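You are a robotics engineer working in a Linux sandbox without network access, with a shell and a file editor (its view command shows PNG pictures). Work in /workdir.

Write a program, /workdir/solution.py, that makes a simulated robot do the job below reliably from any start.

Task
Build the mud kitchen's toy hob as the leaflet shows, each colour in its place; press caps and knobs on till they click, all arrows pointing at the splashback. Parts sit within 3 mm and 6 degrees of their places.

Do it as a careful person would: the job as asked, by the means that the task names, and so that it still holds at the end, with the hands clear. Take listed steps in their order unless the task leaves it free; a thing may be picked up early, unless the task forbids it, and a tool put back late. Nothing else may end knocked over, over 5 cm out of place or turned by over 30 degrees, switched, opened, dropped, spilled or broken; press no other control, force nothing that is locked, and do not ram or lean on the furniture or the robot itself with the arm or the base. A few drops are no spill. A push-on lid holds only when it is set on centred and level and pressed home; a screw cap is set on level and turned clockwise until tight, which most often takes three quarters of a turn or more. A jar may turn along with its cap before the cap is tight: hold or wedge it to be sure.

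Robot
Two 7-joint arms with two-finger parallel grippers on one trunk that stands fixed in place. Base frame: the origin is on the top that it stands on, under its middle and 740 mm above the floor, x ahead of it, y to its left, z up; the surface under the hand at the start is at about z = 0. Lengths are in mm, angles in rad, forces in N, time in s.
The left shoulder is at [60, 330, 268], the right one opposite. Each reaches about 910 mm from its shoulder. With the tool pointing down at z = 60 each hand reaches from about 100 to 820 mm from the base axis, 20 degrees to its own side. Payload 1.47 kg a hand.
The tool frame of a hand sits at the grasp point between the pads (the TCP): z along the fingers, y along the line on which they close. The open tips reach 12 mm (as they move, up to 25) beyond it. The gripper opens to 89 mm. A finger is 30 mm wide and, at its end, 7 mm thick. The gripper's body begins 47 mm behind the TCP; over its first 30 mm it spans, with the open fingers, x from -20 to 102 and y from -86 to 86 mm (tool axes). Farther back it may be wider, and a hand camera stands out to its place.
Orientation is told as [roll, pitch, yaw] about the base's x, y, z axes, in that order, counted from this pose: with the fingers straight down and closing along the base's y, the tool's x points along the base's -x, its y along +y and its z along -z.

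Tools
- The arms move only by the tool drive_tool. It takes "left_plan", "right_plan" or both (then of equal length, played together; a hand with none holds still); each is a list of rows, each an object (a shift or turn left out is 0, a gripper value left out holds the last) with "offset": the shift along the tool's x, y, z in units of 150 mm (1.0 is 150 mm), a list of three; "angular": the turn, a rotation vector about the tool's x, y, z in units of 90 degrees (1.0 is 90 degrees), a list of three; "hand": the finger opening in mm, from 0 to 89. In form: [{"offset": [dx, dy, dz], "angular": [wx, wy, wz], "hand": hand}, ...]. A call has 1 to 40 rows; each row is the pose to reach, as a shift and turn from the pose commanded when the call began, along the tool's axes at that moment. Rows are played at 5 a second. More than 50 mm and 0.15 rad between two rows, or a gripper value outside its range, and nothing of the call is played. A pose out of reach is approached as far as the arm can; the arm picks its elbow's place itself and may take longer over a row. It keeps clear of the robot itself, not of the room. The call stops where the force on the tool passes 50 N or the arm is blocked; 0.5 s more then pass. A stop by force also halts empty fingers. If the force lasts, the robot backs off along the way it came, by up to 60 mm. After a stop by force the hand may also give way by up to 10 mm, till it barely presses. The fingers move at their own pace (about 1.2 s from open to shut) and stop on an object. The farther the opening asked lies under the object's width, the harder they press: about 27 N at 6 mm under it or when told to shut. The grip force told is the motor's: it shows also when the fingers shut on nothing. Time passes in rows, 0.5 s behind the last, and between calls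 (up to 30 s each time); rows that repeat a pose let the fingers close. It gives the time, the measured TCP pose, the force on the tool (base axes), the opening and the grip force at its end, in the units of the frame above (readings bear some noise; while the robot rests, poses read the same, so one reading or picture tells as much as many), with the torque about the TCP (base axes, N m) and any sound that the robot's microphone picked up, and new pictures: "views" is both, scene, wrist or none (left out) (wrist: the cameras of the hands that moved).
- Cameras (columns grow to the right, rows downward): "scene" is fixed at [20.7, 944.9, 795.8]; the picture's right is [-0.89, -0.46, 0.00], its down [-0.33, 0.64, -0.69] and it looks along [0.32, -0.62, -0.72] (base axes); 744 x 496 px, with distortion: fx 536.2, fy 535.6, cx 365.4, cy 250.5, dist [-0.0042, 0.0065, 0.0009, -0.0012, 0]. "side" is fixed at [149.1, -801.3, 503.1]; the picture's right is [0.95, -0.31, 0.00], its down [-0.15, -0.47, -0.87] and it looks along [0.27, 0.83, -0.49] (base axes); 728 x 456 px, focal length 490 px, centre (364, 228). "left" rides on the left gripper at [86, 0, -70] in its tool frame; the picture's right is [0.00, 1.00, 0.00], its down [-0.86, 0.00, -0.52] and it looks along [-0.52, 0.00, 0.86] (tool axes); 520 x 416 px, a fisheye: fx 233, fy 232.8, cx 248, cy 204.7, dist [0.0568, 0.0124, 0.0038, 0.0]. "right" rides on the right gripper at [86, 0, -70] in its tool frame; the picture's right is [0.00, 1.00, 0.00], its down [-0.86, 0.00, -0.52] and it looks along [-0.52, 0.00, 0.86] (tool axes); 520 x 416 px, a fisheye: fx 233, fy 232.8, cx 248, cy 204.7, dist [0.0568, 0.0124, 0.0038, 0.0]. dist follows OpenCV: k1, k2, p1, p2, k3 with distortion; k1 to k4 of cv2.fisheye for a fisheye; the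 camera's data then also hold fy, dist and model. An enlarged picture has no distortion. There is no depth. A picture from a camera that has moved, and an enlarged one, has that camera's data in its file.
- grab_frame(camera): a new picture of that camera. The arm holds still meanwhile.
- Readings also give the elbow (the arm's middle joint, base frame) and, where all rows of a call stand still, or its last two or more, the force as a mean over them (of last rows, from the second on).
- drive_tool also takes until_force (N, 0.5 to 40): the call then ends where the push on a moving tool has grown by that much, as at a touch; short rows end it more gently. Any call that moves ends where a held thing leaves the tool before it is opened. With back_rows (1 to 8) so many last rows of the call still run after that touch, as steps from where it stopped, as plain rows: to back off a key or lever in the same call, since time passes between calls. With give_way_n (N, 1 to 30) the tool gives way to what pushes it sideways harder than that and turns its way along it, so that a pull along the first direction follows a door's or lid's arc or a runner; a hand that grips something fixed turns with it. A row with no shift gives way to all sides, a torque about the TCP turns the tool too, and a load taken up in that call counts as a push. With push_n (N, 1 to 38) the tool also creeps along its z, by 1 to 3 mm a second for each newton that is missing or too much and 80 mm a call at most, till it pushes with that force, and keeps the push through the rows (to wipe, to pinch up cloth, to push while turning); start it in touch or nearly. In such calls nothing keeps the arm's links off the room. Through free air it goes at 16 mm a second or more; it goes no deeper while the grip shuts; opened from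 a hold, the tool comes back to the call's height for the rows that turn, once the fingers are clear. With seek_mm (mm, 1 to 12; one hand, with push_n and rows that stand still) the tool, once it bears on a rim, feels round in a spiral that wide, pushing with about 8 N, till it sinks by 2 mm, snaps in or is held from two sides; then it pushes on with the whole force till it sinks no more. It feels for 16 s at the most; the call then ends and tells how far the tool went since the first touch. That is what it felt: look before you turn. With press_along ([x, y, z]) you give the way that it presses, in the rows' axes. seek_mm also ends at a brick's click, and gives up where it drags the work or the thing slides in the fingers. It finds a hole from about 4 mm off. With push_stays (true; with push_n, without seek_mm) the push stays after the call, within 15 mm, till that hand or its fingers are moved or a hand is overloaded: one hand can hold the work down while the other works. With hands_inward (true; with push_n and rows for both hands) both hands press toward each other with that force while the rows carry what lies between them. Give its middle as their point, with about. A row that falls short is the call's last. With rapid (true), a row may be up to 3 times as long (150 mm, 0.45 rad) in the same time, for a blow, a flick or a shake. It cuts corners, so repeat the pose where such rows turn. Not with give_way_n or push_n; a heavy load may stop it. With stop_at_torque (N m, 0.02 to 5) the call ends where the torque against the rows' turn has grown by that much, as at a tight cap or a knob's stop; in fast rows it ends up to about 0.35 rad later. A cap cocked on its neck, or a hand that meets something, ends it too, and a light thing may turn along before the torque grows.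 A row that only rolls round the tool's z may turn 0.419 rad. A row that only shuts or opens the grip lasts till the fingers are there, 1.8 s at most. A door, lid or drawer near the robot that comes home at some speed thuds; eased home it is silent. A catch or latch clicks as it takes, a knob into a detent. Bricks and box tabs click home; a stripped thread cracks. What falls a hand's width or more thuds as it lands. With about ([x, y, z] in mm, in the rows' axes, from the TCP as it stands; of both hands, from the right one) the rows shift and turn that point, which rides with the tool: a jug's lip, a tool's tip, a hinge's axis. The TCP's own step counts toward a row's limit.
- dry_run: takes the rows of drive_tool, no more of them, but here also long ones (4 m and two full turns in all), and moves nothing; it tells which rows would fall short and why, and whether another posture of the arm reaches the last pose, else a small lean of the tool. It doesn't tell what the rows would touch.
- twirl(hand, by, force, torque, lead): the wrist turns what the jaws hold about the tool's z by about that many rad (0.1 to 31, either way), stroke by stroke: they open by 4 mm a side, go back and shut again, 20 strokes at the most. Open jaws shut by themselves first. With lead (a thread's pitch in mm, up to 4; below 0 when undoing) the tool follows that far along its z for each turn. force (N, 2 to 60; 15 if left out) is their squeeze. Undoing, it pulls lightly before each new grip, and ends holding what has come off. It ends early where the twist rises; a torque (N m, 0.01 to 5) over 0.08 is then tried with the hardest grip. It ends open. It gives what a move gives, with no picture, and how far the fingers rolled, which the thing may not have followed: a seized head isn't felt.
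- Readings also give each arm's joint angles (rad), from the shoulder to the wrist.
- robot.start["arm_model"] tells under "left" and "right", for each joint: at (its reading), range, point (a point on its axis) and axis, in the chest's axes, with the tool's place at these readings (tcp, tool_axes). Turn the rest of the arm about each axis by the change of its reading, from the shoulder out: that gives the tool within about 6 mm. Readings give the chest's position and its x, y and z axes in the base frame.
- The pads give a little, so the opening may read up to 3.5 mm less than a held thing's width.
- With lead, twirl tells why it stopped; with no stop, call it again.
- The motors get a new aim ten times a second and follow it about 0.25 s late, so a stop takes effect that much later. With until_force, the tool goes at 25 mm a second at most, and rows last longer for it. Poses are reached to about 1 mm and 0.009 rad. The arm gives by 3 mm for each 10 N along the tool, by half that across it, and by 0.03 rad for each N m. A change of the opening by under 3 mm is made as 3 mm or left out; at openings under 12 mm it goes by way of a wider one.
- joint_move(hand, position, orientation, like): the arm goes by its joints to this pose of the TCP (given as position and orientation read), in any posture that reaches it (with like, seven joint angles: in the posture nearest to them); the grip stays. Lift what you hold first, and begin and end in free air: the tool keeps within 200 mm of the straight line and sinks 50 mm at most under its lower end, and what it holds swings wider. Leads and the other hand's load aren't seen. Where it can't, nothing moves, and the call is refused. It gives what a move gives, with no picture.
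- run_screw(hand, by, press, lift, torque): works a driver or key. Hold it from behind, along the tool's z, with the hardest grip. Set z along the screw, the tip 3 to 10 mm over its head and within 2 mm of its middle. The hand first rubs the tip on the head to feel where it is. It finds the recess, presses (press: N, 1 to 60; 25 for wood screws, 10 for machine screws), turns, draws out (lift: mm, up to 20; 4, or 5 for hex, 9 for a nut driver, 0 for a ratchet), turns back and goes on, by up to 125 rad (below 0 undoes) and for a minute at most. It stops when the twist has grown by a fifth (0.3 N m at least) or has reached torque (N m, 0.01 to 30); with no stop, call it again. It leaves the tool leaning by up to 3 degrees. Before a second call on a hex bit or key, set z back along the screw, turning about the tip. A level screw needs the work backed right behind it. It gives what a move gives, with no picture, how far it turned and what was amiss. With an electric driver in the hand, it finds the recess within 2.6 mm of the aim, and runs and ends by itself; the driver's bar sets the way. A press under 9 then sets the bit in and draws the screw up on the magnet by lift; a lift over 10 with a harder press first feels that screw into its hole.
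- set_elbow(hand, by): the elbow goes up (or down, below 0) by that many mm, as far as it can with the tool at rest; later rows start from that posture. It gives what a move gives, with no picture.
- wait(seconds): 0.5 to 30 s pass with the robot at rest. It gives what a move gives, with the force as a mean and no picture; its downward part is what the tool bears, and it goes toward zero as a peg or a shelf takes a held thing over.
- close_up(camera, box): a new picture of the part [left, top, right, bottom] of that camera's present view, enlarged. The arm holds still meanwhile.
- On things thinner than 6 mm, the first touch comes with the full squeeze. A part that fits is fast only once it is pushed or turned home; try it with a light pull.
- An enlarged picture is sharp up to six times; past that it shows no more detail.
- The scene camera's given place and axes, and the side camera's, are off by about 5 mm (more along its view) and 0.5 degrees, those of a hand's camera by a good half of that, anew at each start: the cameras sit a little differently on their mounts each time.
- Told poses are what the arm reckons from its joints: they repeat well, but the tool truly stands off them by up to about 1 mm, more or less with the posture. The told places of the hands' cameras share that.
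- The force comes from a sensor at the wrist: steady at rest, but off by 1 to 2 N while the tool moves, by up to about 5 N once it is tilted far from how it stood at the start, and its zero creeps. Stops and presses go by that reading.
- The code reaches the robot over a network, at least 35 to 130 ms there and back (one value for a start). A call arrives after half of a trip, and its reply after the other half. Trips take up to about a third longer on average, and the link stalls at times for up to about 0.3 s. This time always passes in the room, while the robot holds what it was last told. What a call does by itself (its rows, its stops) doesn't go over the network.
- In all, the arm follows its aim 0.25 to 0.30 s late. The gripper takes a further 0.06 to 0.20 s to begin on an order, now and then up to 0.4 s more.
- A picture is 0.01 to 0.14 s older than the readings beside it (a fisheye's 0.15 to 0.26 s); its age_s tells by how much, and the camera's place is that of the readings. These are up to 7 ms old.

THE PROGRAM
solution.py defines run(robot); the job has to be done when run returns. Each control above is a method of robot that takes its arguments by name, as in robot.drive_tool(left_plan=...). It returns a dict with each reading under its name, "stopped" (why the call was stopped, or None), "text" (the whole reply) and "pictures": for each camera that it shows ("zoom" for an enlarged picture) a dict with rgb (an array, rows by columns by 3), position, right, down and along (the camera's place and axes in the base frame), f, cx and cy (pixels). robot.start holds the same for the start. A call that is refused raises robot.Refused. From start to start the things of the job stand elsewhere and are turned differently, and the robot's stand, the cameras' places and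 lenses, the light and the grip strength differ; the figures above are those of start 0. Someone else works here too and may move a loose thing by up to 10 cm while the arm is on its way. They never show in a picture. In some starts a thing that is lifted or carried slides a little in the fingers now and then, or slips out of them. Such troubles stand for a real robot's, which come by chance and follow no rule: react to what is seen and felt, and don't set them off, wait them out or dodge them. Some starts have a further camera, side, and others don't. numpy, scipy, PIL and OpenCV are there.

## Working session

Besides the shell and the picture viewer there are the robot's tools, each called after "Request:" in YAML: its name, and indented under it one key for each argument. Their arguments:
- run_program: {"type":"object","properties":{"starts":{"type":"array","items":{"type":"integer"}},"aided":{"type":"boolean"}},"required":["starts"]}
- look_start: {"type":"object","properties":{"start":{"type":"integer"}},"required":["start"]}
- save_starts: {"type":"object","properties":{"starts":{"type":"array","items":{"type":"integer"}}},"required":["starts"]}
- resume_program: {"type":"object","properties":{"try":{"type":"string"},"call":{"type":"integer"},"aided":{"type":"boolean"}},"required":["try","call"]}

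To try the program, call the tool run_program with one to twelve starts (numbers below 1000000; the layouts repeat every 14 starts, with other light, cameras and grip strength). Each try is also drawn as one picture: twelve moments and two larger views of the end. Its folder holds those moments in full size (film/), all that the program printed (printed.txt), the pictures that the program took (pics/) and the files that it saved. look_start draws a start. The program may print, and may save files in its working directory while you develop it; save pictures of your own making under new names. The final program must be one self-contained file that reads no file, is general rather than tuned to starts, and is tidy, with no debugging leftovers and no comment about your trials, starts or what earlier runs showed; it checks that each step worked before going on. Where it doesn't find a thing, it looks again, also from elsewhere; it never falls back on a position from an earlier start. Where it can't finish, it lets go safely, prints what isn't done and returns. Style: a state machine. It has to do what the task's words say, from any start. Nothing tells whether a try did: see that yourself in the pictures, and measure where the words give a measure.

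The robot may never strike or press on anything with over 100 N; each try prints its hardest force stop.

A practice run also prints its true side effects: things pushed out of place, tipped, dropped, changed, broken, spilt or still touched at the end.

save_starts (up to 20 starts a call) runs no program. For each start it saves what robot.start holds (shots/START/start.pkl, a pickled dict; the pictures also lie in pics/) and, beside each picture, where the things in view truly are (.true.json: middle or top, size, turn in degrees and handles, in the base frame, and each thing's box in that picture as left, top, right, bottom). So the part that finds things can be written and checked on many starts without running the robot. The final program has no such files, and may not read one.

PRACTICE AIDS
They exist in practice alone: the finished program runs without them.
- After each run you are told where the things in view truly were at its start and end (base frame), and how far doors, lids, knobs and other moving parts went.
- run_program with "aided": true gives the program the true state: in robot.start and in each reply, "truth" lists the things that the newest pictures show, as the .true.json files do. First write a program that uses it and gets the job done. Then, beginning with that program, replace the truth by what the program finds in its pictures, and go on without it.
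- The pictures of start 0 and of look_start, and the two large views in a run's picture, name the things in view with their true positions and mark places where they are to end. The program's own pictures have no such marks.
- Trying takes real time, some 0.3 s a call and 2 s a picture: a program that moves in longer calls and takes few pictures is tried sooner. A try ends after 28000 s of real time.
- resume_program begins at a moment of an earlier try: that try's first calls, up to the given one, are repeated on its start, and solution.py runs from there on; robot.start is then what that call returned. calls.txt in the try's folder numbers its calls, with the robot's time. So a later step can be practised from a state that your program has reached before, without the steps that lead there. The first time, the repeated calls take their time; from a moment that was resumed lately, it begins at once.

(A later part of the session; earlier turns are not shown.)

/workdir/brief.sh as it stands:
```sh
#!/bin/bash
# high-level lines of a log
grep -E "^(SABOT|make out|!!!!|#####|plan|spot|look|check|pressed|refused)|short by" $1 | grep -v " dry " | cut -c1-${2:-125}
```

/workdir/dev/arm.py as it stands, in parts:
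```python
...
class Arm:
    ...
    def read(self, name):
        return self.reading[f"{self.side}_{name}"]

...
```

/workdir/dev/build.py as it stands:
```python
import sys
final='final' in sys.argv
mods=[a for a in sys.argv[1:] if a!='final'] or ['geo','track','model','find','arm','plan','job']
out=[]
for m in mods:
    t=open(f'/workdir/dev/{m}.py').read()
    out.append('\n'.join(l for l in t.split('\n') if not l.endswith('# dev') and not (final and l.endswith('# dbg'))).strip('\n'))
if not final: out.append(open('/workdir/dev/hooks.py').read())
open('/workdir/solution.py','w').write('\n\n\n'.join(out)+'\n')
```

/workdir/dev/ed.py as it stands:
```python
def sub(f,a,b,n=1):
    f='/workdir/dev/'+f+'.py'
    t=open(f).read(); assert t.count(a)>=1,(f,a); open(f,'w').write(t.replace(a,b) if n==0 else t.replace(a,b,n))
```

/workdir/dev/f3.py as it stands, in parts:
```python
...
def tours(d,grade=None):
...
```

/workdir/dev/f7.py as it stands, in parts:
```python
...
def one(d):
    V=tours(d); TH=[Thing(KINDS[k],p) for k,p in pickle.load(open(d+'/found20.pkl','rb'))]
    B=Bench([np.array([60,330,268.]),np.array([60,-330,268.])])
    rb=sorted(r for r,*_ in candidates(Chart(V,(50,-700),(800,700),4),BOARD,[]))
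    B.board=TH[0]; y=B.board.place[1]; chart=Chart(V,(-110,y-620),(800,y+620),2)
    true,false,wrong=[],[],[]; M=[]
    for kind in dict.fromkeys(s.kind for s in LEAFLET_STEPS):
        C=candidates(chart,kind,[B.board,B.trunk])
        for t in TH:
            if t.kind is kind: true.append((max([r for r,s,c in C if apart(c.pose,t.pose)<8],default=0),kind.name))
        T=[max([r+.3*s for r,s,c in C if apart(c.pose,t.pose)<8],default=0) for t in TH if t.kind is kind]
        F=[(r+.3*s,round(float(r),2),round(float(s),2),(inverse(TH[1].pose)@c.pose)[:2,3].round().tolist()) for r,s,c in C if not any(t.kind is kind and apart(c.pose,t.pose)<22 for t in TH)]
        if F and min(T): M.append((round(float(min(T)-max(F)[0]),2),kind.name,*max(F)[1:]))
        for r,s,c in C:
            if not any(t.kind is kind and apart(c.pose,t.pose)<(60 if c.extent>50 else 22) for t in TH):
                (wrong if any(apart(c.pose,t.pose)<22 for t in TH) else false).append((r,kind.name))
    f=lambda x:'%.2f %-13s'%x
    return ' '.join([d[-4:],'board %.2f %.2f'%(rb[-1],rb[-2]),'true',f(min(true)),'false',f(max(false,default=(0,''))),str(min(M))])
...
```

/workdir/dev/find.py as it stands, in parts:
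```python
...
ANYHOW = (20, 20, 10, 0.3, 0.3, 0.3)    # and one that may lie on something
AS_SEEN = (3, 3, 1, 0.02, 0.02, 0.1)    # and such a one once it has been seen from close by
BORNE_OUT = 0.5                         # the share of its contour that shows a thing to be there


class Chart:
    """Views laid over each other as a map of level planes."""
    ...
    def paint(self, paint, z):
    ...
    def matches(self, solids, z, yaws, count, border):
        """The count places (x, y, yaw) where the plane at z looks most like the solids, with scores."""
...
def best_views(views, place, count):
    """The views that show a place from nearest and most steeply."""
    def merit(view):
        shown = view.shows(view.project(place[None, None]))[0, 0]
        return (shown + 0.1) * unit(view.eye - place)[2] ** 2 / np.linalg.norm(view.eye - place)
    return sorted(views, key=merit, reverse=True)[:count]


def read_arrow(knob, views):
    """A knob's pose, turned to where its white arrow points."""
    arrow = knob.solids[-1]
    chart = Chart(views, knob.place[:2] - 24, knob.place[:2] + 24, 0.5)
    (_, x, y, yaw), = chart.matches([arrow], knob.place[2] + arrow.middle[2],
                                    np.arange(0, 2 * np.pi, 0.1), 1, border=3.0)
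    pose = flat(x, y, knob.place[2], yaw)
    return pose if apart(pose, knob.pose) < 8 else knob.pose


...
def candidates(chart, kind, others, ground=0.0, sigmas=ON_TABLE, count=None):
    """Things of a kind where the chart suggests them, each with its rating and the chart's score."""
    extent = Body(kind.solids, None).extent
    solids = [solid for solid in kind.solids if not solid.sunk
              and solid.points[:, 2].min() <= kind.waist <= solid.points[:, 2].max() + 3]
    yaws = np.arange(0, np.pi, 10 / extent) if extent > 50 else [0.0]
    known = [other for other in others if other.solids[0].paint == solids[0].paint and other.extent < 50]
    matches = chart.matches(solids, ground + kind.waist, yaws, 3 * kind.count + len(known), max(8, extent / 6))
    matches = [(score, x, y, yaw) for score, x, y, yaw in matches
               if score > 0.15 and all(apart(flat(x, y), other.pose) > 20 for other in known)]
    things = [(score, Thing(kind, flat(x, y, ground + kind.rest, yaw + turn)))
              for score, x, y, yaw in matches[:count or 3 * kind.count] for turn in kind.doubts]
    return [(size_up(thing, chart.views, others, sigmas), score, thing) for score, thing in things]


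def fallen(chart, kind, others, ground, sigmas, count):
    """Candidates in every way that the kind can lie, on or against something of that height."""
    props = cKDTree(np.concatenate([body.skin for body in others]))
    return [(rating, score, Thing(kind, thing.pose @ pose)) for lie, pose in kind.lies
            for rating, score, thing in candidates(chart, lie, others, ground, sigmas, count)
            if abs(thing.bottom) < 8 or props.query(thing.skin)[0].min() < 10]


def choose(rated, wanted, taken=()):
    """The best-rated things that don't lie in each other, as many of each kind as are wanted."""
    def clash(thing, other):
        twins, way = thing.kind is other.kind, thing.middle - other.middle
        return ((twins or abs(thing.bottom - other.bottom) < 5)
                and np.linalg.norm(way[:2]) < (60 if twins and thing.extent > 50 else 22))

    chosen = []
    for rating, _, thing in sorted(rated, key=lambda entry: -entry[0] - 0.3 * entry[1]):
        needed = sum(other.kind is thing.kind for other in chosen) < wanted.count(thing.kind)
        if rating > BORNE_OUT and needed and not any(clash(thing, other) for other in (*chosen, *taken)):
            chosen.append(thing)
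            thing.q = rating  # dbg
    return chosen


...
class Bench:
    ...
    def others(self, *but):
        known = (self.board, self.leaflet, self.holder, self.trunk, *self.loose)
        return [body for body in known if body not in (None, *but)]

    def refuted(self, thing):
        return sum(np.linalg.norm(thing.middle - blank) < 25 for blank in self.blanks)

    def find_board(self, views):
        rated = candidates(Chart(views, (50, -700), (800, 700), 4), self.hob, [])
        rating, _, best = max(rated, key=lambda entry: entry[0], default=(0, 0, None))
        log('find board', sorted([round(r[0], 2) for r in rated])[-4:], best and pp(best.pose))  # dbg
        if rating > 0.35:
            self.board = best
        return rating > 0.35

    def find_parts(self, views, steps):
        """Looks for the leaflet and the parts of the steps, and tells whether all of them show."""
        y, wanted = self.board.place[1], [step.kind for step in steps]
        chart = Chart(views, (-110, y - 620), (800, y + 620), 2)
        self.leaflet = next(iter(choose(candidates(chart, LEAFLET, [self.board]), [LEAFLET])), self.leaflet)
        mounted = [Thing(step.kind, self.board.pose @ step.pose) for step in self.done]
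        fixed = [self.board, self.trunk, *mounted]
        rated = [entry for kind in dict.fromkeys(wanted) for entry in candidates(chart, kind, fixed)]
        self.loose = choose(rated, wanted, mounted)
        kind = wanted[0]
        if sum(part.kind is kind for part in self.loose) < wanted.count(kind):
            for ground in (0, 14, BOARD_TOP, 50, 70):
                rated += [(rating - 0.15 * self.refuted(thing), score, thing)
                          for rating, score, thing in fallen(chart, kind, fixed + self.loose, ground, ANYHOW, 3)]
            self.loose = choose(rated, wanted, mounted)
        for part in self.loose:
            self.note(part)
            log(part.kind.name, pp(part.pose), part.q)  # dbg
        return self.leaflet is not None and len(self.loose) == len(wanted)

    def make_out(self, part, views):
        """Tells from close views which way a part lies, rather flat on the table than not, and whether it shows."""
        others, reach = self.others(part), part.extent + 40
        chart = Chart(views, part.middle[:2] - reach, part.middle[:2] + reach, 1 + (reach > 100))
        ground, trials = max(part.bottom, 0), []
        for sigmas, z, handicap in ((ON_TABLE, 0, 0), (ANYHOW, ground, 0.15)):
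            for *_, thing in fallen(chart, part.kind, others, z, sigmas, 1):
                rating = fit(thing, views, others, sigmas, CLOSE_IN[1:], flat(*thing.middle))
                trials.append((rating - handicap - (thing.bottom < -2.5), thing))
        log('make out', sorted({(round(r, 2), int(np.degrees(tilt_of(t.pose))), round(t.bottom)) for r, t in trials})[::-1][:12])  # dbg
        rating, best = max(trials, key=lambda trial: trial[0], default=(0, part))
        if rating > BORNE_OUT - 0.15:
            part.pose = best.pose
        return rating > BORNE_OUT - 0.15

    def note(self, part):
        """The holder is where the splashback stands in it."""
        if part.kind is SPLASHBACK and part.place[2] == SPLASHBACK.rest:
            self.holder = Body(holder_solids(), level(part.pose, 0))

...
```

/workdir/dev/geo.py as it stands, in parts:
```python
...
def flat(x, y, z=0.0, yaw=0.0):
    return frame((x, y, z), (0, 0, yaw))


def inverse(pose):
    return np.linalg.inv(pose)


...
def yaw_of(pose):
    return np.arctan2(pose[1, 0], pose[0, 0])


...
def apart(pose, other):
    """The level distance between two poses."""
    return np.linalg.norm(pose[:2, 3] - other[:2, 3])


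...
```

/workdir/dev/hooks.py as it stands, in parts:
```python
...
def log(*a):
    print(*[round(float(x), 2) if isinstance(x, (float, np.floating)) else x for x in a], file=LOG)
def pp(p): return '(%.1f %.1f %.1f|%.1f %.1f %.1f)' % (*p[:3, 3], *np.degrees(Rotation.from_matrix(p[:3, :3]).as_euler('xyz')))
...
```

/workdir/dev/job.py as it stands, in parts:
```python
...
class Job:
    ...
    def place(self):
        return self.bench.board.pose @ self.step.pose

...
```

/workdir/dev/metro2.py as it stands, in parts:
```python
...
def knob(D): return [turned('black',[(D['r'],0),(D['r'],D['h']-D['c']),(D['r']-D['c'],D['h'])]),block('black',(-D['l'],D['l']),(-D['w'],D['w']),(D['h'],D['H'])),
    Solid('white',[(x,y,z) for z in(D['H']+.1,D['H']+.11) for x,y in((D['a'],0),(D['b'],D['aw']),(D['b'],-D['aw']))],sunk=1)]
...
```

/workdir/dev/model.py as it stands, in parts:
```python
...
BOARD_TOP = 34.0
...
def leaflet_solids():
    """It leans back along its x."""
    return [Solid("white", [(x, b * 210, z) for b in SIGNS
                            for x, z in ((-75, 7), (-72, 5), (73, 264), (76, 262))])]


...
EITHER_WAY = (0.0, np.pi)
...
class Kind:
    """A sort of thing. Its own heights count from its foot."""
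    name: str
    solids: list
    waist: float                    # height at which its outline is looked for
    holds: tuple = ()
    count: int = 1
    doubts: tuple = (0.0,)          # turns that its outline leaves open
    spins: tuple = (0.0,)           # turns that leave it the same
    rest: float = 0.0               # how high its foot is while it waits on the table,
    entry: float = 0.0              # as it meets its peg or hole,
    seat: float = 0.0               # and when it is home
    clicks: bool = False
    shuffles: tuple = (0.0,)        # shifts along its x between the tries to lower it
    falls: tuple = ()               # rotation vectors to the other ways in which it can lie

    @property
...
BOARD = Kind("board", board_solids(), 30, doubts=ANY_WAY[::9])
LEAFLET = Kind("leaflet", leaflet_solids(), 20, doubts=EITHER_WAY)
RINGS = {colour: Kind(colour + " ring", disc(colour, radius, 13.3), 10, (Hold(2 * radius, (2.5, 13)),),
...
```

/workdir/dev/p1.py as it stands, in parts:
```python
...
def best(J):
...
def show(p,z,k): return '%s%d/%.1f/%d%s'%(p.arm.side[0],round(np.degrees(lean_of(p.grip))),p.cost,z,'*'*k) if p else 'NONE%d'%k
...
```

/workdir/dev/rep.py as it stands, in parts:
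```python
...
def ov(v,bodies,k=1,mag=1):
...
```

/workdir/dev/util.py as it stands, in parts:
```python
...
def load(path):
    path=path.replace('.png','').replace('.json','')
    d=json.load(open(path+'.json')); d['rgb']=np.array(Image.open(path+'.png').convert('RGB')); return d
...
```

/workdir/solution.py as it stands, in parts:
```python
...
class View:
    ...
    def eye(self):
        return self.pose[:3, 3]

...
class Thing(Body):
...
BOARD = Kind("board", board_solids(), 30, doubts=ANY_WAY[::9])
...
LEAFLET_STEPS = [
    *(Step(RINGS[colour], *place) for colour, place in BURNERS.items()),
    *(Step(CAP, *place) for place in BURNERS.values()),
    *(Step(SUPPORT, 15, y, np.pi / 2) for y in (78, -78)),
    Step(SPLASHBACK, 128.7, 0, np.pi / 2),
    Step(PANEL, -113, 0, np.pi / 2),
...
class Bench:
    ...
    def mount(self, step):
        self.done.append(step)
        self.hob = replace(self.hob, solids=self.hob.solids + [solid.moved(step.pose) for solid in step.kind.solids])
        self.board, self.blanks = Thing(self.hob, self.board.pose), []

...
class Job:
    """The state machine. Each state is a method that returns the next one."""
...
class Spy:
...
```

```bash
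cd /workdir/dev; python3 - <<'E'
from ed import sub
sub('find','''BORNE_OUT = 0.5                         # the share of its contour that shows a thing to be there
''','''BORNE_OUT = 0.5                         # the share of its contour that shows a thing to be there
BEYOND_DOUBT = 0.65                     # and the share from which it isn't looked for any further
''')
sub('find','knob.place[:2] - 24, knob.place[:2] + 24','knob.place[:2] - 29, knob.place[:2] + 29')
sub('find','apart(pose, knob.pose) < 8 else','apart(pose, knob.pose) < 13 else')
sub('find','''as many of each kind as are wanted."""''','''as many of each kind as are wanted, and their ratings."""''')
sub('find','''    chosen = []
''','''    chosen = {}
''')
sub('find','''            chosen.append(thing)
            thing.q = rating  # dbg
''','''            chosen[thing] = rating
            thing.q = rating  # dbg
''')
sub('find','''        if rating > 0.35:
            self.board = best
        return rating > 0.35
''','''        if rating > BORNE_OUT:
            self.board = best
        return rating > BORNE_OUT
''')
t=open('find.py').read(); i=t.index('        fixed = [self.board, self.trunk, *mounted]'); j=t.index('    def make_out(')
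t=t[:i]+'''        fixed = self.others(self.holder, *self.loose) + mounted
        rated = [entry for kind in dict.fromkeys(wanted) for entry in candidates(chart, kind, fixed)]
        found, kind = choose(self.discounted(rated), wanted, mounted), wanted[0]
        if sum(part.kind is kind and found[part] > BEYOND_DOUBT for part in found) < wanted.count(kind):
            for ground in (0, 14, BOARD_TOP, 50, 70):
                rated += fallen(chart, kind, [*fixed, *found], ground, ANYHOW, 3)
            found = choose(self.discounted(rated), wanted, mounted)
        self.loose = list(found)
        for part in self.loose:
            self.note(part)
            log(part.kind.name, pp(part.pose), part.q)  # dbg
        return self.leaflet is not None and sum(rating > BEYOND_DOUBT for rating in found.values()) == len(wanted)

'''+t[j:]
open('find.py','w').write(t)
sub('find','''    def refuted(self, thing):
        return sum(np.linalg.norm(thing.middle - blank) < 25 for blank in self.blanks)
''','''    def discounted(self, rated):
        """Candidates rated lower for each closer look that found nothing in their place."""
        return [(rating - 0.15 * sum(np.linalg.norm(thing.middle - blank) < 25 for blank in self.blanks), score, thing)
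                for rating, score, thing in rated]
''')
sub('find','''"""Looks for the leaflet and the parts of the steps, and tells whether all of them show."""''','''"""Looks for the leaflet and the parts of the steps, and tells whether all of them show plainly."""''')
E
sed -i 's/C=candidates(chart,kind,\[B.board,B.trunk\])/C=candidates(chart,kind,[B.board,B.trunk,TH[1]])/' f7.py; OMP_NUM_THREADS=1 timeout 570 python3 f7.py 039_ 031_ 027_ | cut -c1-110
```

```text
2002 board 0.87 0.40 true 0.76 cap           false 0.60 knob panel    (0.19, 'cap', 0.65, 0.33, [-569.0, -154.
2003 board 0.99 0.47 true 0.82 blue ring     false 0.69 knob panel    (0.26, 'splashback', 0.68, 0.55, [-270.0
2004 board 0.99 0.44 true 0.00 red ring      false 0.95 red ring      (0.1, 'cap', 0.54, 0.65, [-589.0, 128.0]
2005 board 0.98 0.43 true 0.47 splashback    false 0.70 knob panel    (0.04, 'splashback', 0.48, 0.37, [-437.0
2006 board 0.96 0.43 true 0.76 splashback    false 0.70 knob panel    (0.16, 'cap', 0.62, 0.66, [-403.0, -272.
2007 board 0.96 0.46 true 0.78 splashback    false 0.67 knob panel    (0.24, 'splashback', 0.59, 0.41, [-216.0
2008 board 0.97 0.47 true 0.00 red ring      false 0.95 red ring      (0.18, 'splashback', 0.83, 0.55, [-257.0
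t304 board 0.97 0.46 true 0.85 splashback    false 0.70 knob panel    (0.22, 'splashback', 0.67, 0.42, [-265.0
t413 board 0.99 0.44 true 0.74 red ring      false 0.71 knob panel    (0.33, 'cap', 0.53, 0.55, [-326.0, 202.0
t425 board 0.88 0.43 true 0.70 red ring      false 0.70 knob panel    (0.26, 'splashback', 0.69, 0.44, [-219.0
t429 board 0.85 0.40 true 0.67 knob panel    false 0.48 pan support   (0.25, 'splashback', 0.66, 0.29, [-210.0
art6 board 0.99 0.48 true 0.89 red collar    false 0.57 knob panel    (0.23, 'splashback', 0.77, 0.52, [-283.0
t300 board 0.78 0.47 true 0.80 knob          false 0.64 knob panel    (0.19, 'splashback', 0.81, 0.54, [-263.0
t302 board 0.98 0.43 true 0.86 splashback    false 0.75 knob panel    (0.3, 'splashback', 0.62, 0.45, [-124.0,
t308 board 0.73 0.36 true 0.73 cap           false 0.66 knob panel    (0.2, 'cap', 0.53, 0.56, [-489.0, -158.0
t311 board 0.99 0.43 true 0.77 splashback    false 0.72 knob panel    (0.23, 'splashback', 0.58, 0.42, [-433.0
```

```bash
cd /workdir; cat > dev/res.py <<'E'
def run(robot):
    J = Job(Spy(robot)); J.steps = list(LEAFLET_STEPS[FROM:]); J.step = J.steps[0]; B = J.bench
    B.board = Thing(BOARD, np.eye(4))
    for s in LEAFLET_STEPS[:FROM]: B.mount(s)
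    B.board = None
    J.dropped.add(J.kind)
    ns = J.next_step
    def next_step():
        nxt = ns()
        return nxt if len(J.steps) > 20 - UPTO else J.finish
    J.next_step = next_step
    J.run()
E
python3 dev/build.py && echo "FROM, UPTO = 19, 20" >> solution.py && cat dev/res.py >> solution.py
```

```text
(no output)
```

Request:
resume_program:
  try: "039_start2007"
  call: 796
  aided: false

```text
start 2007: the program ran to its end; ended at 2065 s after 340 calls; force stops 0; side effects: none; picture: runs/040_start2007/film.png
truly, at the start (base frame, mm): toy hob board middle [356.0, 208.0, 33.0], turned -91.0 degrees; red burner ring middle [475.0, -20.0, 7.0], turned 93.0 degrees; blue burner ring middle [146.0, 235.0, 7.0], turned -99.0 degrees; yellow burner ring middle [408.0, 440.0, 7.0], turned -78.0 degrees; green burner ring middle [134.0, 85.0, 7.0], turned 97.0 degrees; black pan support middle [413.0, 580.0, 24.0], turned -88.0 degrees; black pan support middle [496.0, -154.0, 24.0], turned -73.0 degrees; white knob panel middle [220.0, 721.0, 6.0], turned 7.0 degrees; red knob collar middle [136.0, -21.0, 4.0], turned -91.0 degrees; blue knob collar middle [100.0, 621.0, 4.0], turned 180.0 degrees; yellow knob collar middle [43.0, 471.0, 4.0], turned -112.0 degrees; green knob collar middle [181.0, -191.0, 4.0], turned 53.0 degrees; teal splashback middle [379.0, -292.0, 41.0], turned -6.0 degrees; black burner cap middle [229.0, 446.0, 7.0], turned 54.0 degrees; black burner cap middle [248.0, -24.0, 7.0], turned -41.0 degrees; black burner cap middle [403.0, -9.0, 7.0], turned -24.0 degrees
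truly, at the end (base frame, mm): toy hob board middle [355.0, 207.0, 33.0], turned -91.0 degrees; red burner ring middle [325.0, 286.0, 41.0], turned 124.0 degrees; blue burner ring middle [417.0, 284.0, 41.0], turned -35.0 degrees; yellow burner ring middle [415.0, 128.0, 41.0], turned -121.0 degrees; green burner ring middle [323.0, 130.0, 41.0], turned 143.0 degrees; black pan support middle [371.0, 286.0, 49.0], turned -91.0 degrees; black pan support middle [368.0, 129.0, 49.0], turned -91.0 degrees; white knob panel middle [242.0, 209.0, 40.0], turned -91.0 degrees; red knob collar middle [244.0, 318.0, 50.0], turned -74.0 degrees; blue knob collar middle [242.0, 246.0, 50.0], turned 103.0 degrees; yellow knob collar middle [241.0, 173.0, 50.0], turned 131.0 degrees; green knob collar middle [240.0, 102.0, 50.0], turned 4.0 degrees; teal splashback middle [484.0, 205.0, 55.0], turned 89.0 degrees; black burner cap middle [325.0, 286.0, 54.0], turned 1.0 degrees; black burner cap middle [323.0, 130.0, 56.0], turned -25.0 degrees; black burner cap middle [414.0, 128.0, 54.0], turned 5.0 degrees
knob: not where it was seen
knob: the fingers didn't get round it
The hob is built.
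```

```bash
cd /workdir; ./brief.sh runs/040_start2007/log.txt | head -30; grep -c dry runs/040_start2007/log.txt; python3 dev/build.py
```

```text
##### knob (580.1 106.8 20.6|88.6 4.9 -86.6)
make out [(0.4, 121, 0), (0.39, 121, 0), (0.36, 121, 0), (0.35, 121, 0), (0.34, 121, 0), (0.34, 89, 0), (0.34, 86, 1), (0.33,
spot 8.58 (470.0 448.8 0.0|0.0 0.0 -90.0)
plan left lean 24.0 turns 130.96 -46.17 8.58 0
look 0.25 (575.7 135.9 18.0|126.4 18.2 -152.9) (2.2 -3.2 -3.0|4.9 -5.2 -18.2)
!!!! not where it was seen
##### knob (1.2 -131.0 23.4|114.5 13.6 -69.1)
make out [(0.74, 89, 0), (0.38, 89, 0), (0.29, 88, 0), (0.28, 121, 0), (0.26, 89, 0), (0.25, 180, 0), (0.25, 121, 0), (0.25, 
spot 5.93 (410.0 -31.0 0.0|0.0 0.0 -90.0)
plan right lean -0.0 turns -131.36 -10.51 13.47 30
look 0.97 (-1.2 -137.1 15.7|-85.4 85.4 74.8) (-0.2 0.7 -1.0|0.6 -0.3 -4.6)
       right hand out of reach, approached as far as the arm can: row 2 (row 2: the arm would meet the robot's body; short by
!!!! the fingers didn't get round it
plan right lean -0.0 turns -129.09 -10.51 13.56 23
look 0.94 (-1.3 -137.1 15.6|-85.6 85.4 74.5) (0.1 0.0 0.1|-0.0 0.0 -0.0)
make out [(0.83, 90, 0), (0.81, 89, 0), (0.52, 91, 0), (0.39, 121, 0), (0.38, 121, 0), (0.34, 89, 0), (0.3, 89, 0), (0.29, 12
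spot 5.03 (500.0 -31.0 0.0|0.0 0.0 -90.0)
plan right lean -35.0 turns -10.47 145.8 5.87 5
look 0.94 (417.0 -28.3 15.2|-90.4 85.3 119.6) (0.7 0.1 0.2|0.1 -0.5 -0.1)
make out [(0.97, 0, 0), (0.82, 0, 0), (0.34, 121, 0), (0.33, 121, 0), (0.32, 180, 0), (0.32, 121, 0), (0.31, 179, 0), (0.31, 
plan right lean -0.0 turns -35.68 -69.0 0.85 0
look 0.98 (506.9 -33.1 0.5|0.0 0.1 -2.0) (0.3 -0.1 0.5|0.0 0.1 0.0)
check 0.8 (0.2 0.1 1.6|-0.0 0.1 0.2)
pressed True [-2.1 -4.9 13.9] -1.4
check 0.85 (-0.1 -0.4 0.3|-0.0 0.2 -0.3)
23
```

```bash
cd /workdir; grep -E "^knob \(|^== survey" runs/040_start2007/log.txt; cd dev; python3 - <<'E'
from ed import sub
sub('find','''                trials.append((rating - handicap - (thing.bottom < -2.5), thing))
''','''                if rating > BORNE_OUT and thing.bottom > -2.5:
                    trials.append((rating - handicap, thing))
''')
sub('find','''        rating, best = max(trials, key=lambda trial: trial[0], default=(0, part))
        if rating > BORNE_OUT - 0.15:
            part.pose = best.pose
        return rating > BORNE_OUT - 0.15
''','''        if trials:
            part.pose = max(trials, key=lambda trial: trial[0])[1].pose
        return bool(trials)
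''')
E
cd ..; grep -h "^make out" runs/0[2-4]*/log.txt | cut -c1-26 | sed 's/make out \[(//' | sort | head -12 | tr '\n' ' '; python3 dev/build.py
```

```text
== survey
knob (-18.8 -135.7 0.0|0.0 0.0 -31.1) 0.76
knob (0.2 -131.1 23.6|131.0 -6.7 -81.7) 0.67
knob (580.1 106.8 20.6|88.6 4.9 -86.6) 0.69
== survey
knob (-18.5 -134.7 0.0|0.0 0.0 -29.4) 0.68
knob (273.6 87.3 54.3|106.0 75.7 100.6) 0.62
knob (1.2 -131.0 23.4|114.5 13.6 -69.1) 0.57
0.0, 0, 0)] 0.02, 0, 0), (- 0.02, 0, 0)] 0.02, 0, 0)] 0.02, 0, 0)] 0.03, 0, 0)] 0.03, 0, 0)] 0.03, 0, 0)] 0.03, 0, 0)] 0.04, 0, 0)] 0.23, 172, 22), 0.25, 93, 25),  
```

```bash
cd /workdir/dev; cat > f10.py <<'E'
from f3 import *
import multiprocessing as mp, track
def one(d):
    V=tours(d); f=sorted(glob.glob(d+'/found*.pkl'))[0]; TH=[Thing(KINDS[k],p) for k,p in pickle.load(open(f,'rb'))]
    y=TH[0].place[1]; chart=Chart(V,(-110,y-620),(800,y+620),2); out=[d[-4:]]
    for sh in (0.75,0.85):
        track.SHADOW=sh; C=candidates(chart,LEAFLET,[TH[0]])
        out.append(str([(round(float(r),2),round(float(s),2),t.place[:2].round().astype(int).tolist()) for r,s,t in sorted(C,key=lambda e:-e[0])[:1]]))
    if d[-13:-10]=='040': cv2.imwrite('/tmp/a.png',np.vstack([np.hstack([v.rgb[::2,::2] for v in V[k:k+6]]) for k in (0,6)])[...,::-1].astype(np.uint8)); cv2.imwrite('/tmp/b.png',(chart.paint('white',20)[::-1,::-1]*255).astype(np.uint8))
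    return ' '.join(out)
if __name__=='__main__':
    print('\n'.join(mp.Pool(2).map(one,[d for n in sys.argv[1:] for d in sorted(glob.glob(f'/workdir/runs/{n}*'))])))
E
OMP_NUM_THREADS=1 python3 f10.py 040 039 031; python3 -c "
import pickle;print([(k,p[:2,3].round()) for k,p in pickle.load(open('/workdir/runs/040_start2007/found1.pkl','rb'))])"
```

```text
2007 [(0.26, 0.26, [685, 236])] [(0.25, 0.26, [686, 237])]
2002 [(0.97, 0.57, [696, 96])] [(0.97, 0.57, [696, 96])]
2003 [(0.71, 0.58, [669, -45])] [(0.71, 0.58, [669, -45])]
2004 [(0.96, 0.47, [672, -76])] [(0.96, 0.47, [672, -76])]
2005 [(0.88, 0.5, [689, 202])] [(0.88, 0.5, [689, 202])]
2006 [(0.94, 0.35, [607, -52])] [(0.94, 0.35, [607, -52])]
2007 [(0.85, 0.29, [617, 232])] [(0.85, 0.29, [617, 232])]
2008 [(0.95, 0.47, [664, -342])] [(0.95, 0.47, [664, -342])]
t304 [(0.85, 0.55, [678, 120])] [(0.85, 0.55, [678, 120])]
t413 [(0.75, 0.35, [666, -260])] [(0.75, 0.35, [666, -260])]
t425 [(0.81, 0.32, [617, 228])] [(0.81, 0.32, [617, 228])]
t429 [(0.91, 0.56, [664, 69])] [(0.91, 0.56, [664, 69])]
art6 [(0.92, 0.48, [663, -344])] [(0.92, 0.48, [663, -344])]
[('board', array([354., 209.])), ('knob', array([   1., -131.]))]
```

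```bash
cd /workdir/dev; python3 - <<'E'
from ed import sub
sub('model','''    doubts: tuple = (0.0,)          # turns that its outline leaves open
''','''    doubts: tuple = (0.0,)          # turns that its outline leaves open,
    offsets: tuple = (0.0,)         # and shifts along its x
''')
sub('model','''leaflet_solids(), 20, doubts=EITHER_WAY)''','''leaflet_solids(), 20, doubts=EITHER_WAY, offsets=(-90, -60, -30, 0, 30))''')
sub('find','''    things = [(score, Thing(kind, flat(x, y, ground + kind.rest, yaw + turn)))
              for score, x, y, yaw in matches[:count or 3 * kind.count] for turn in kind.doubts]
''','''    things = [(score, Thing(kind, flat(x, y, ground + kind.rest, yaw + turn) @ flat(offset, 0)))
              for score, x, y, yaw in matches[:count or 3 * kind.count]
              for turn, offset in product(kind.doubts, kind.offsets)]
''')
t=open('f10.py').read()
t=t.replace('for sh in (0.75,0.85)','for sh in (0.85,)').replace("[:1]]))","[:1]])+' good %d'%sum(r>0.65 for r,*_ in C)+' wrong %.2f'%max([r for r,s,t in C if apart(t.pose,max(C,key=lambda e:e[0])[2].pose)>30],default=0))")
open('f10.py','w').write(t)
E
time OMP_NUM_THREADS=1 python3 f10.py 040 039 031 027 028_start28
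```

```text
2007 [(0.81, 0.26, [616, 231])] good 3 wrong 0.80
2002 [(0.97, 0.57, [696, 96])] good 2 wrong 0.53
2003 [(0.71, 0.58, [669, -45])] good 1 wrong 0.56
2004 [(0.96, 0.47, [672, -76])] good 1 wrong 0.62
2005 [(0.88, 0.5, [689, 202])] good 1 wrong 0.60
2006 [(0.97, 0.35, [607, -52])] good 2 wrong 0.37
2007 [(0.85, 0.29, [617, 232])] good 2 wrong 0.49
2008 [(0.95, 0.47, [664, -342])] good 1 wrong 0.62
t304 [(0.85, 0.55, [678, 120])] good 2 wrong 0.53
t413 [(0.75, 0.35, [666, -260])] good 3 wrong 0.75
t425 [(0.81, 0.32, [617, 228])] good 2 wrong 0.51
t429 [(0.91, 0.56, [664, 69])] good 1 wrong 0.58
art6 [(0.92, 0.48, [663, -344])] good 1 wrong 0.61
t300 [(0.76, 0.51, [665, -342])] good 1 wrong 0.60
t302 [(0.86, 0.49, [680, 195])] good 1 wrong 0.60
t308 [(0.97, 0.56, [694, 96])] good 2 wrong 0.65
t311 [(0.97, 0.52, [689, 203])] good 1 wrong 0.58
t284 [(0.95, 0.4, [608, -54])] good 3 wrong 0.54
t287 [(0.96, 0.39, [666, -259])] good 5 wrong 0.73
real	0m19.307s
user	0m35.546s
sys	0m1.046s
```

```bash
cd /workdir/dev; cat > f10.py <<'E'
from f3 import *
import multiprocessing as mp, track
def one(d):
    V=tours(d); f=sorted(glob.glob(d+'/found*.pkl'))[0]; TH=[Thing(KINDS[k],p) for k,p in pickle.load(open(f,'rb'))]
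    y=TH[0].place[1]; chart=Chart(V,(-110,y-620),(800,y+620),2); out=[d[-4:]]
    C=sorted(candidates(chart,LEAFLET,[TH[0]]),key=lambda e:-e[0]); b=C[0][2]
    out.append('%.2f %s %d'%(C[0][0],b.place[:2].round(),np.degrees(yaw_of(b.pose))))
    for r,s,t in [c for c in C if apart(c[2].pose,b.pose)>15][:2]:
        o=inverse(b.pose)@t.pose; out.append('| %.2f %s %d'%(r,o[:2,3].round(),np.degrees(yaw_of(o))))
    if d.endswith('040_start2007'):
        cv2.imwrite('/tmp/a.png',np.hstack([ov(v,[(t,[TH[0]])]) for t in (b,[c for c in C if apart(c[2].pose,b.pose)>15][0][2]) for v in best_views(V,t.place,1)])[...,::-1])
    return ' '.join(out)
if __name__=='__main__':
    print('\n'.join(mp.Pool(2).map(one,[d for n in sys.argv[1:] for d in sorted(glob.glob(f'/workdir/runs/{n}*'))])))
E
OMP_NUM_THREADS=1 python3 f10.py 040 031_start413 028_start287 027_start308 039_start200[348]
```

```text
2007 0.81 [616. 231.] 2 | 0.80 [153.   6.] -179 | 0.80 [153.  13.] -179
t413 0.75 [ 666. -260.] -3 | 0.75 [ 34. 111.] -172 | 0.74 [49. -0.] -174
t287 0.96 [ 666. -259.] -3 | 0.73 [ 58. -81.] -174 | 0.67 [51. -4.] -179
t308 0.97 [694.  96.] 0 | 0.65 [61.  3.] -172 | 0.57 [ 47. 123.] 161
2003 0.71 [669. -45.] 0 | 0.56 [ 68. -66.] -179 | 0.53 [  0. -79.] 0
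2004 0.96 [672. -76.] -4 | 0.62 [ 0. 83.] 0 | 0.58 [  0. 144.] 0
2008 0.95 [ 664. -342.] 0 | 0.62 [83.  9.] 179 | 0.61 [   0. -111.] 0
```

View /tmp/a.png

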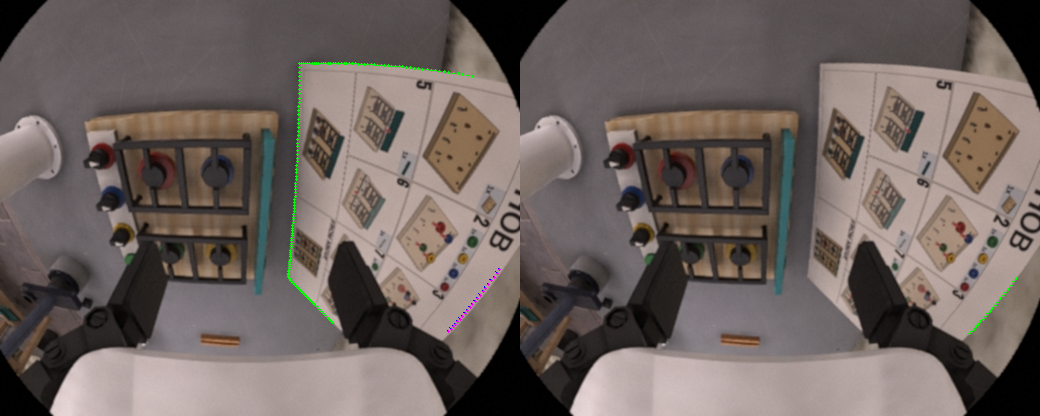

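```bash
cd /workdir; wc -l dev/*.py | tail -40; cat dev/find.py
```

```text
    14 dev/f4.py
    12 dev/f5.py
    15 dev/f6.py
    22 dev/f7.py
     5 dev/f8.py
    28 dev/f9.py
   248 dev/find.py
    35 dev/g1.py
   194 dev/geo.py
    46 dev/hooks.py
   608 dev/job.py
    20 dev/kin0.py
     0 dev/kit.py
    10 dev/m10.py
     9 dev/m11.py
    19 dev/m12.py
    11 dev/m7.py
    13 dev/m8.py
    31 dev/m9.py
    72 dev/metro.py
    27 dev/metro2.py
    26 dev/metro3.py
    25 dev/metro4.py
    13 dev/metro5.py
    30 dev/metro6.py
   215 dev/model.py
    44 dev/p1.py
    14 dev/p2.py
    12 dev/p3.py
   190 dev/plan.py
    22 dev/rep.py
    12 dev/res.py
    21 dev/sab.py
   249 dev/track.py
    15 dev/util.py
    12 dev/v1.py
    15 dev/v2.py
     6 dev/v3.py
    38 dev/x0.py
  3001 total
from model import *  # dev
# ---------------------------------------------------------------- finding things

ON_TABLE = (20, 20, 0, 0, 0, 0.3)       # how freely a thing that lies flat may shift and turn in a fit
ANYHOW = (20, 20, 10, 0.3, 0.3, 0.3)    # and one that may lie on something
AS_SEEN = (3, 3, 1, 0.02, 0.02, 0.1)    # and such a one once it has been seen from close by
BORNE_OUT = 0.5                         # the share of its contour that shows a thing to be there
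BEYOND_DOUBT = 0.65                     # and the share from which it isn't looked for any further


class Chart:
    """Views laid over each other as a map of level planes."""

    def __init__(self, views, low, high, cell):
        self.views, self.cell = views, cell
        self.xs, self.ys = (np.arange(a, b, cell) for a, b in zip(low, high))
        self.layers = {}

    def layer(self, z):
        """For each view the cells that it covers, how well it sees them, and their tones."""
        pieces = []
        for view in self.views:
            rows, columns = (np.nonzero(np.abs(axis - at) < 1.1 * view.eye[2])[0]
                             for axis, at in zip((self.xs, self.ys), view.eye))
            if len(rows) and len(columns):
                cells = np.meshgrid(self.xs[rows], self.ys[columns], [z], indexing="ij")
                points = np.concatenate(cells, -1)
                pixels = view.project(points)
                steepness = np.maximum(unit(view.eye - points)[..., 2] - 0.65, 0)
                pieces.append((np.s_[rows[0]:rows[-1] + 1, columns[0]:columns[-1] + 1],
                               view.shows(pixels) * steepness ** 2, tone(sample(view.rgb, pixels), view.backdrop)))
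        return pieces

    def paint(self, paint, z):
        if z not in self.layers:
            self.layers[z] = self.layer(z)
        total = np.zeros((len(self.xs), len(self.ys)), np.float32)
        weights = np.full_like(total, 1e-3)
        for window, weight, tones in self.layers[z]:
            total[window] += weight * likeness(paint, *tones)
            weights[window] += weight
        return total / weights

    def stencil(self, body, border):
        """Positive on the body as seen from above, negative in a border round it."""
        half = int((body.extent + border) / self.cell) + 2
        inside = np.zeros((2 * half + 1,) * 2, np.uint8)
        for solid in body.solids:
            corners = (carry(body.pose, solid.points)[:, 1::-1] / self.cell + half) * 16
            cv2.fillConvexPoly(inside, cv2.convexHull(corners.astype(np.int32)), 1, shift=4)
        around = (cv2.distanceTransform(1 - inside, cv2.DIST_L2, 3) <= border / self.cell) & (inside == 0)
        return (inside / inside.sum() - around / around.sum()).astype(np.float32)

    def matches(self, solids, z, yaws, count, border):
        """The count places (x, y, yaw) where the plane at z looks most like the solids, with scores."""
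        paint = self.paint(solids[0].paint, z)
        best, best_yaw = np.full(paint.shape, -1, np.float32), np.zeros(paint.shape)
        for yaw in yaws:
            stencil = self.stencil(Body(solids, flat(0, 0, 0, yaw)), border)
            score = cv2.filter2D(paint, -1, stencil, borderType=cv2.BORDER_CONSTANT)
            best_yaw[score > best] = yaw
            best = np.maximum(best, score)
        found, apart = [], min(Body(solids, None).extent + 10, 70)
        for _ in range(count):
            row, column = np.unravel_index(best.argmax(), best.shape)
            found.append((best[row, column], self.xs[row], self.ys[column], best_yaw[row, column]))
            cv2.circle(best, (int(column), int(row)), int(apart / self.cell), -1, -1)
        return found


def table_colour(views):
    """The colour that these views give the table, taken from the strip in front of the arms' columns."""
    strip = np.concatenate(np.meshgrid(np.arange(100, 200, 8), np.arange(-330, 330, 8), [0]), -1)
    colours = np.concatenate([sample(view.rgb, pixels)[(view.shows(pixels) > 0.9) & steep] for view in views
                              for pixels, steep in [(view.project(strip), unit(view.eye - strip)[..., 2] > 0.6)]])
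    return np.median(colours, 0) if len(colours) else views[0].table


def best_views(views, place, count):
    """The views that show a place from nearest and most steeply."""
    def merit(view):
        shown = view.shows(view.project(place[None, None]))[0, 0]
        return (shown + 0.1) * unit(view.eye - place)[2] ** 2 / np.linalg.norm(view.eye - place)
    return sorted(views, key=merit, reverse=True)[:count]


def read_arrow(knob, views):
    """A knob's pose, turned to where its white arrow points."""
    arrow = knob.solids[-1]
    chart = Chart(views, knob.place[:2] - 29, knob.place[:2] + 29, 0.5)
    (_, x, y, yaw), = chart.matches([arrow], knob.place[2] + arrow.middle[2],
                                    np.arange(0, 2 * np.pi, 0.1), 1, border=3.0)
    pose = flat(x, y, knob.place[2], yaw)
    return pose if apart(pose, knob.pose) < 13 else knob.pose


def size_up(thing, views, others, sigmas):
    """Fits a roughly placed thing to the views that show it best, and rates it."""
    views = best_views(views, thing.place, 3)
    if thing.kind is KNOB:
        thing.pose = read_arrow(thing, views)
    return fit(thing, views, others, sigmas, (20, 10, 5, 3, 2) if thing.extent > 50 else (6, 4, 3, 2))


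def candidates(chart, kind, others, ground=0.0, sigmas=ON_TABLE, count=None):
    """Things of a kind where the chart suggests them, each with its rating and the chart's score."""
    extent = Body(kind.solids, None).extent
    solids = [solid for solid in kind.solids if not solid.sunk
              and solid.points[:, 2].min() <= kind.waist <= solid.points[:, 2].max() + 3]
    yaws = np.arange(0, np.pi, 10 / extent) if extent > 50 else [0.0]
    known = [other for other in others if other.solids[0].paint == solids[0].paint and other.extent < 50]
    matches = chart.matches(solids, ground + kind.waist, yaws, 3 * kind.count + len(known), max(8, extent / 6))
    matches = [(score, x, y, yaw) for score, x, y, yaw in matches
               if score > 0.15 and all(apart(flat(x, y), other.pose) > 20 for other in known)]
    things = [(score, Thing(kind, flat(x, y, ground + kind.rest, yaw + turn) @ flat(offset, 0)))
              for score, x, y, yaw in matches[:count or 3 * kind.count]
              for turn, offset in product(kind.doubts, kind.offsets)]
    return [(size_up(thing, chart.views, others, sigmas), score, thing) for score, thing in things]


def fallen(chart, kind, others, ground, sigmas, count):
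    """Candidates in every way that the kind can lie, on or against something of that height."""
    props = cKDTree(np.concatenate([body.skin for body in others]))
    return [(rating, score, Thing(kind, thing.pose @ pose)) for lie, pose in kind.lies
            for rating, score, thing in candidates(chart, lie, others, ground, sigmas, count)
            if abs(thing.bottom) < 8 or props.query(thing.skin)[0].min() < 10]


def choose(rated, wanted, taken=()):
    """The best-rated things that don't lie in each other, as many of each kind as are wanted, and their ratings."""
    def clash(thing, other):
        twins, way = thing.kind is other.kind, thing.middle - other.middle
        return ((twins or abs(thing.bottom - other.bottom) < 5)
                and np.linalg.norm(way[:2]) < (60 if twins and thing.extent > 50 else 22))

    chosen = {}
    for rating, _, thing in sorted(rated, key=lambda entry: -entry[0] - 0.3 * entry[1]):
        needed = sum(other.kind is thing.kind for other in chosen) < wanted.count(thing.kind)
        if rating > BORNE_OUT and needed and not any(clash(thing, other) for other in (*chosen, *taken)):
            chosen[thing] = rating
            thing.q = rating  # dbg
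    return chosen


def calibrate(board, views):
    """How the views' camera sits on its mount, from the board seen from several sides, or None."""
    sigmas = np.array([4, 4, 4, 0.008, 0.008, 0.008, 20, 20, 0.1])
    change, start = np.zeros(9), board.pose

    def unpack(by):
        return frame(by[:3], by[3:6]), start @ flat(by[6], by[7], 0, by[8])

    def misses(by):
        mount, pose = unpack(by)
        return np.concatenate([edges.misses(pose, edges.view.told @ mount) for edges in found])

    for reach in (12, 6, 3, 1.5, 1, 1):
        mount, board.pose = unpack(change)
        for view in views:
            view.pose = view.told @ mount
        found = [Edges(view, board, [], reach) for view in views]
        if not all(len(edges.local) for edges in found):
            return None
        change = robust_solve(misses, change, sigmas, np.concatenate([edges.weights for edges in found]),
                              max(reach / 2, 0.6))
    log('calibration', [round(edges.agree(board.pose).mean(), 2) for edges in found])  # dbg
    return mount if min(edges.agree(board.pose).mean() for edges in found) > 0.4 else None


class Bench:
    """What is known of the things on the table."""

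    def __init__(self, shoulders):
        self.trunk = Body(trunk_solids(shoulders), np.eye(4))
        self.board = self.leaflet = self.holder = None
        self.hob = BOARD        # the board with all that is on it by now
        self.loose, self.done = [], []
        self.blanks = []        # places where a closer look didn't show the part that was expected

    def mount(self, step):
        self.done.append(step)
        self.hob = replace(self.hob, solids=self.hob.solids + [solid.moved(step.pose) for solid in step.kind.solids])
        self.board, self.blanks = Thing(self.hob, self.board.pose), []

    def others(self, *but):
        known = (self.board, self.leaflet, self.holder, self.trunk, *self.loose)
        return [body for body in known if body not in (None, *but)]

    def discounted(self, rated):
        """Candidates rated lower for each closer look that found nothing in their place."""
        return [(rating - 0.15 * sum(np.linalg.norm(thing.middle - blank) < 25 for blank in self.blanks), score, thing)
                for rating, score, thing in rated]

    def find_board(self, views):
        rated = candidates(Chart(views, (50, -700), (800, 700), 4), self.hob, [])
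        rating, _, best = max(rated, key=lambda entry: entry[0], default=(0, 0, None))
        log('find board', sorted([round(r[0], 2) for r in rated])[-4:], best and pp(best.pose))  # dbg
        if rating > BORNE_OUT:
            self.board = best
        return rating > BORNE_OUT

    def find_parts(self, views, steps):
        """Looks for the leaflet and the parts of the steps, and tells whether all of them show plainly."""
        y, wanted = self.board.place[1], [step.kind for step in steps]
        chart = Chart(views, (-110, y - 620), (800, y + 620), 2)
        self.leaflet = next(iter(choose(candidates(chart, LEAFLET, [self.board]), [LEAFLET])), self.leaflet)
        mounted = [Thing(step.kind, self.board.pose @ step.pose) for step in self.done]
        fixed = self.others(self.holder, *self.loose) + mounted
        rated = [entry for kind in dict.fromkeys(wanted) for entry in candidates(chart, kind, fixed)]
        found, kind = choose(self.discounted(rated), wanted, mounted), wanted[0]
        if sum(part.kind is kind and found[part] > BEYOND_DOUBT for part in found) < wanted.count(kind):
            for ground in (0, 14, BOARD_TOP, 50, 70):
                rated += fallen(chart, kind, [*fixed, *found], ground, ANYHOW, 3)
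            found = choose(self.discounted(rated), wanted, mounted)
        self.loose = list(found)
        for part in self.loose:
            self.note(part)
            log(part.kind.name, pp(part.pose), part.q)  # dbg
        return self.leaflet is not None and sum(rating > BEYOND_DOUBT for rating in found.values()) == len(wanted)

    def make_out(self, part, views):
        """Tells from close views which way a part lies, rather flat on the table than not, and whether it shows."""
        others, reach = self.others(part), part.extent + 40
        chart = Chart(views, part.middle[:2] - reach, part.middle[:2] + reach, 1 + (reach > 100))
        ground, trials = max(part.bottom, 0), []
        for sigmas, z, handicap in ((ON_TABLE, 0, 0), (ANYHOW, ground, 0.15)):
            for *_, thing in fallen(chart, part.kind, others, z, sigmas, 1):
                rating = fit(thing, views, others, sigmas, CLOSE_IN[1:], flat(*thing.middle))
                if rating > BORNE_OUT and thing.bottom > -2.5:
                    trials.append((rating - handicap, thing))
        log('make out', sorted({(round(r, 2), int(np.degrees(tilt_of(t.pose))), round(t.bottom)) for r, t in trials})[::-1][:12])  # dbg
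        if trials:
            part.pose = max(trials, key=lambda trial: trial[0])[1].pose
        return bool(trials)

    def note(self, part):
        """The holder is where the splashback stands in it."""
        if part.kind is SPLASHBACK and part.place[2] == SPLASHBACK.rest:
            self.holder = Body(holder_solids(), level(part.pose, 0))

    def free_spots(self, part):
        """Poses in which a part could be set down on the table, the nearest to the board first."""
        taken = cKDTree(np.concatenate([body.skin[:, :2] for body in self.others(part)]))
        footprint = Body(part.solids, np.eye(4)).skin
        spots = [flat(x, self.board.place[1] + y, 0, yaw) for x in range(200, 560, 30) for y in range(-450, 451, 30)
                 for yaw in ((0,) if part.kind.is_round else ANY_WAY[::9])]
        return sorted((spot for spot in spots if taken.query(carry(spot, footprint)[:, :2])[0].min() > 30),
                      key=lambda spot: apart(spot, self.board.pose))
```

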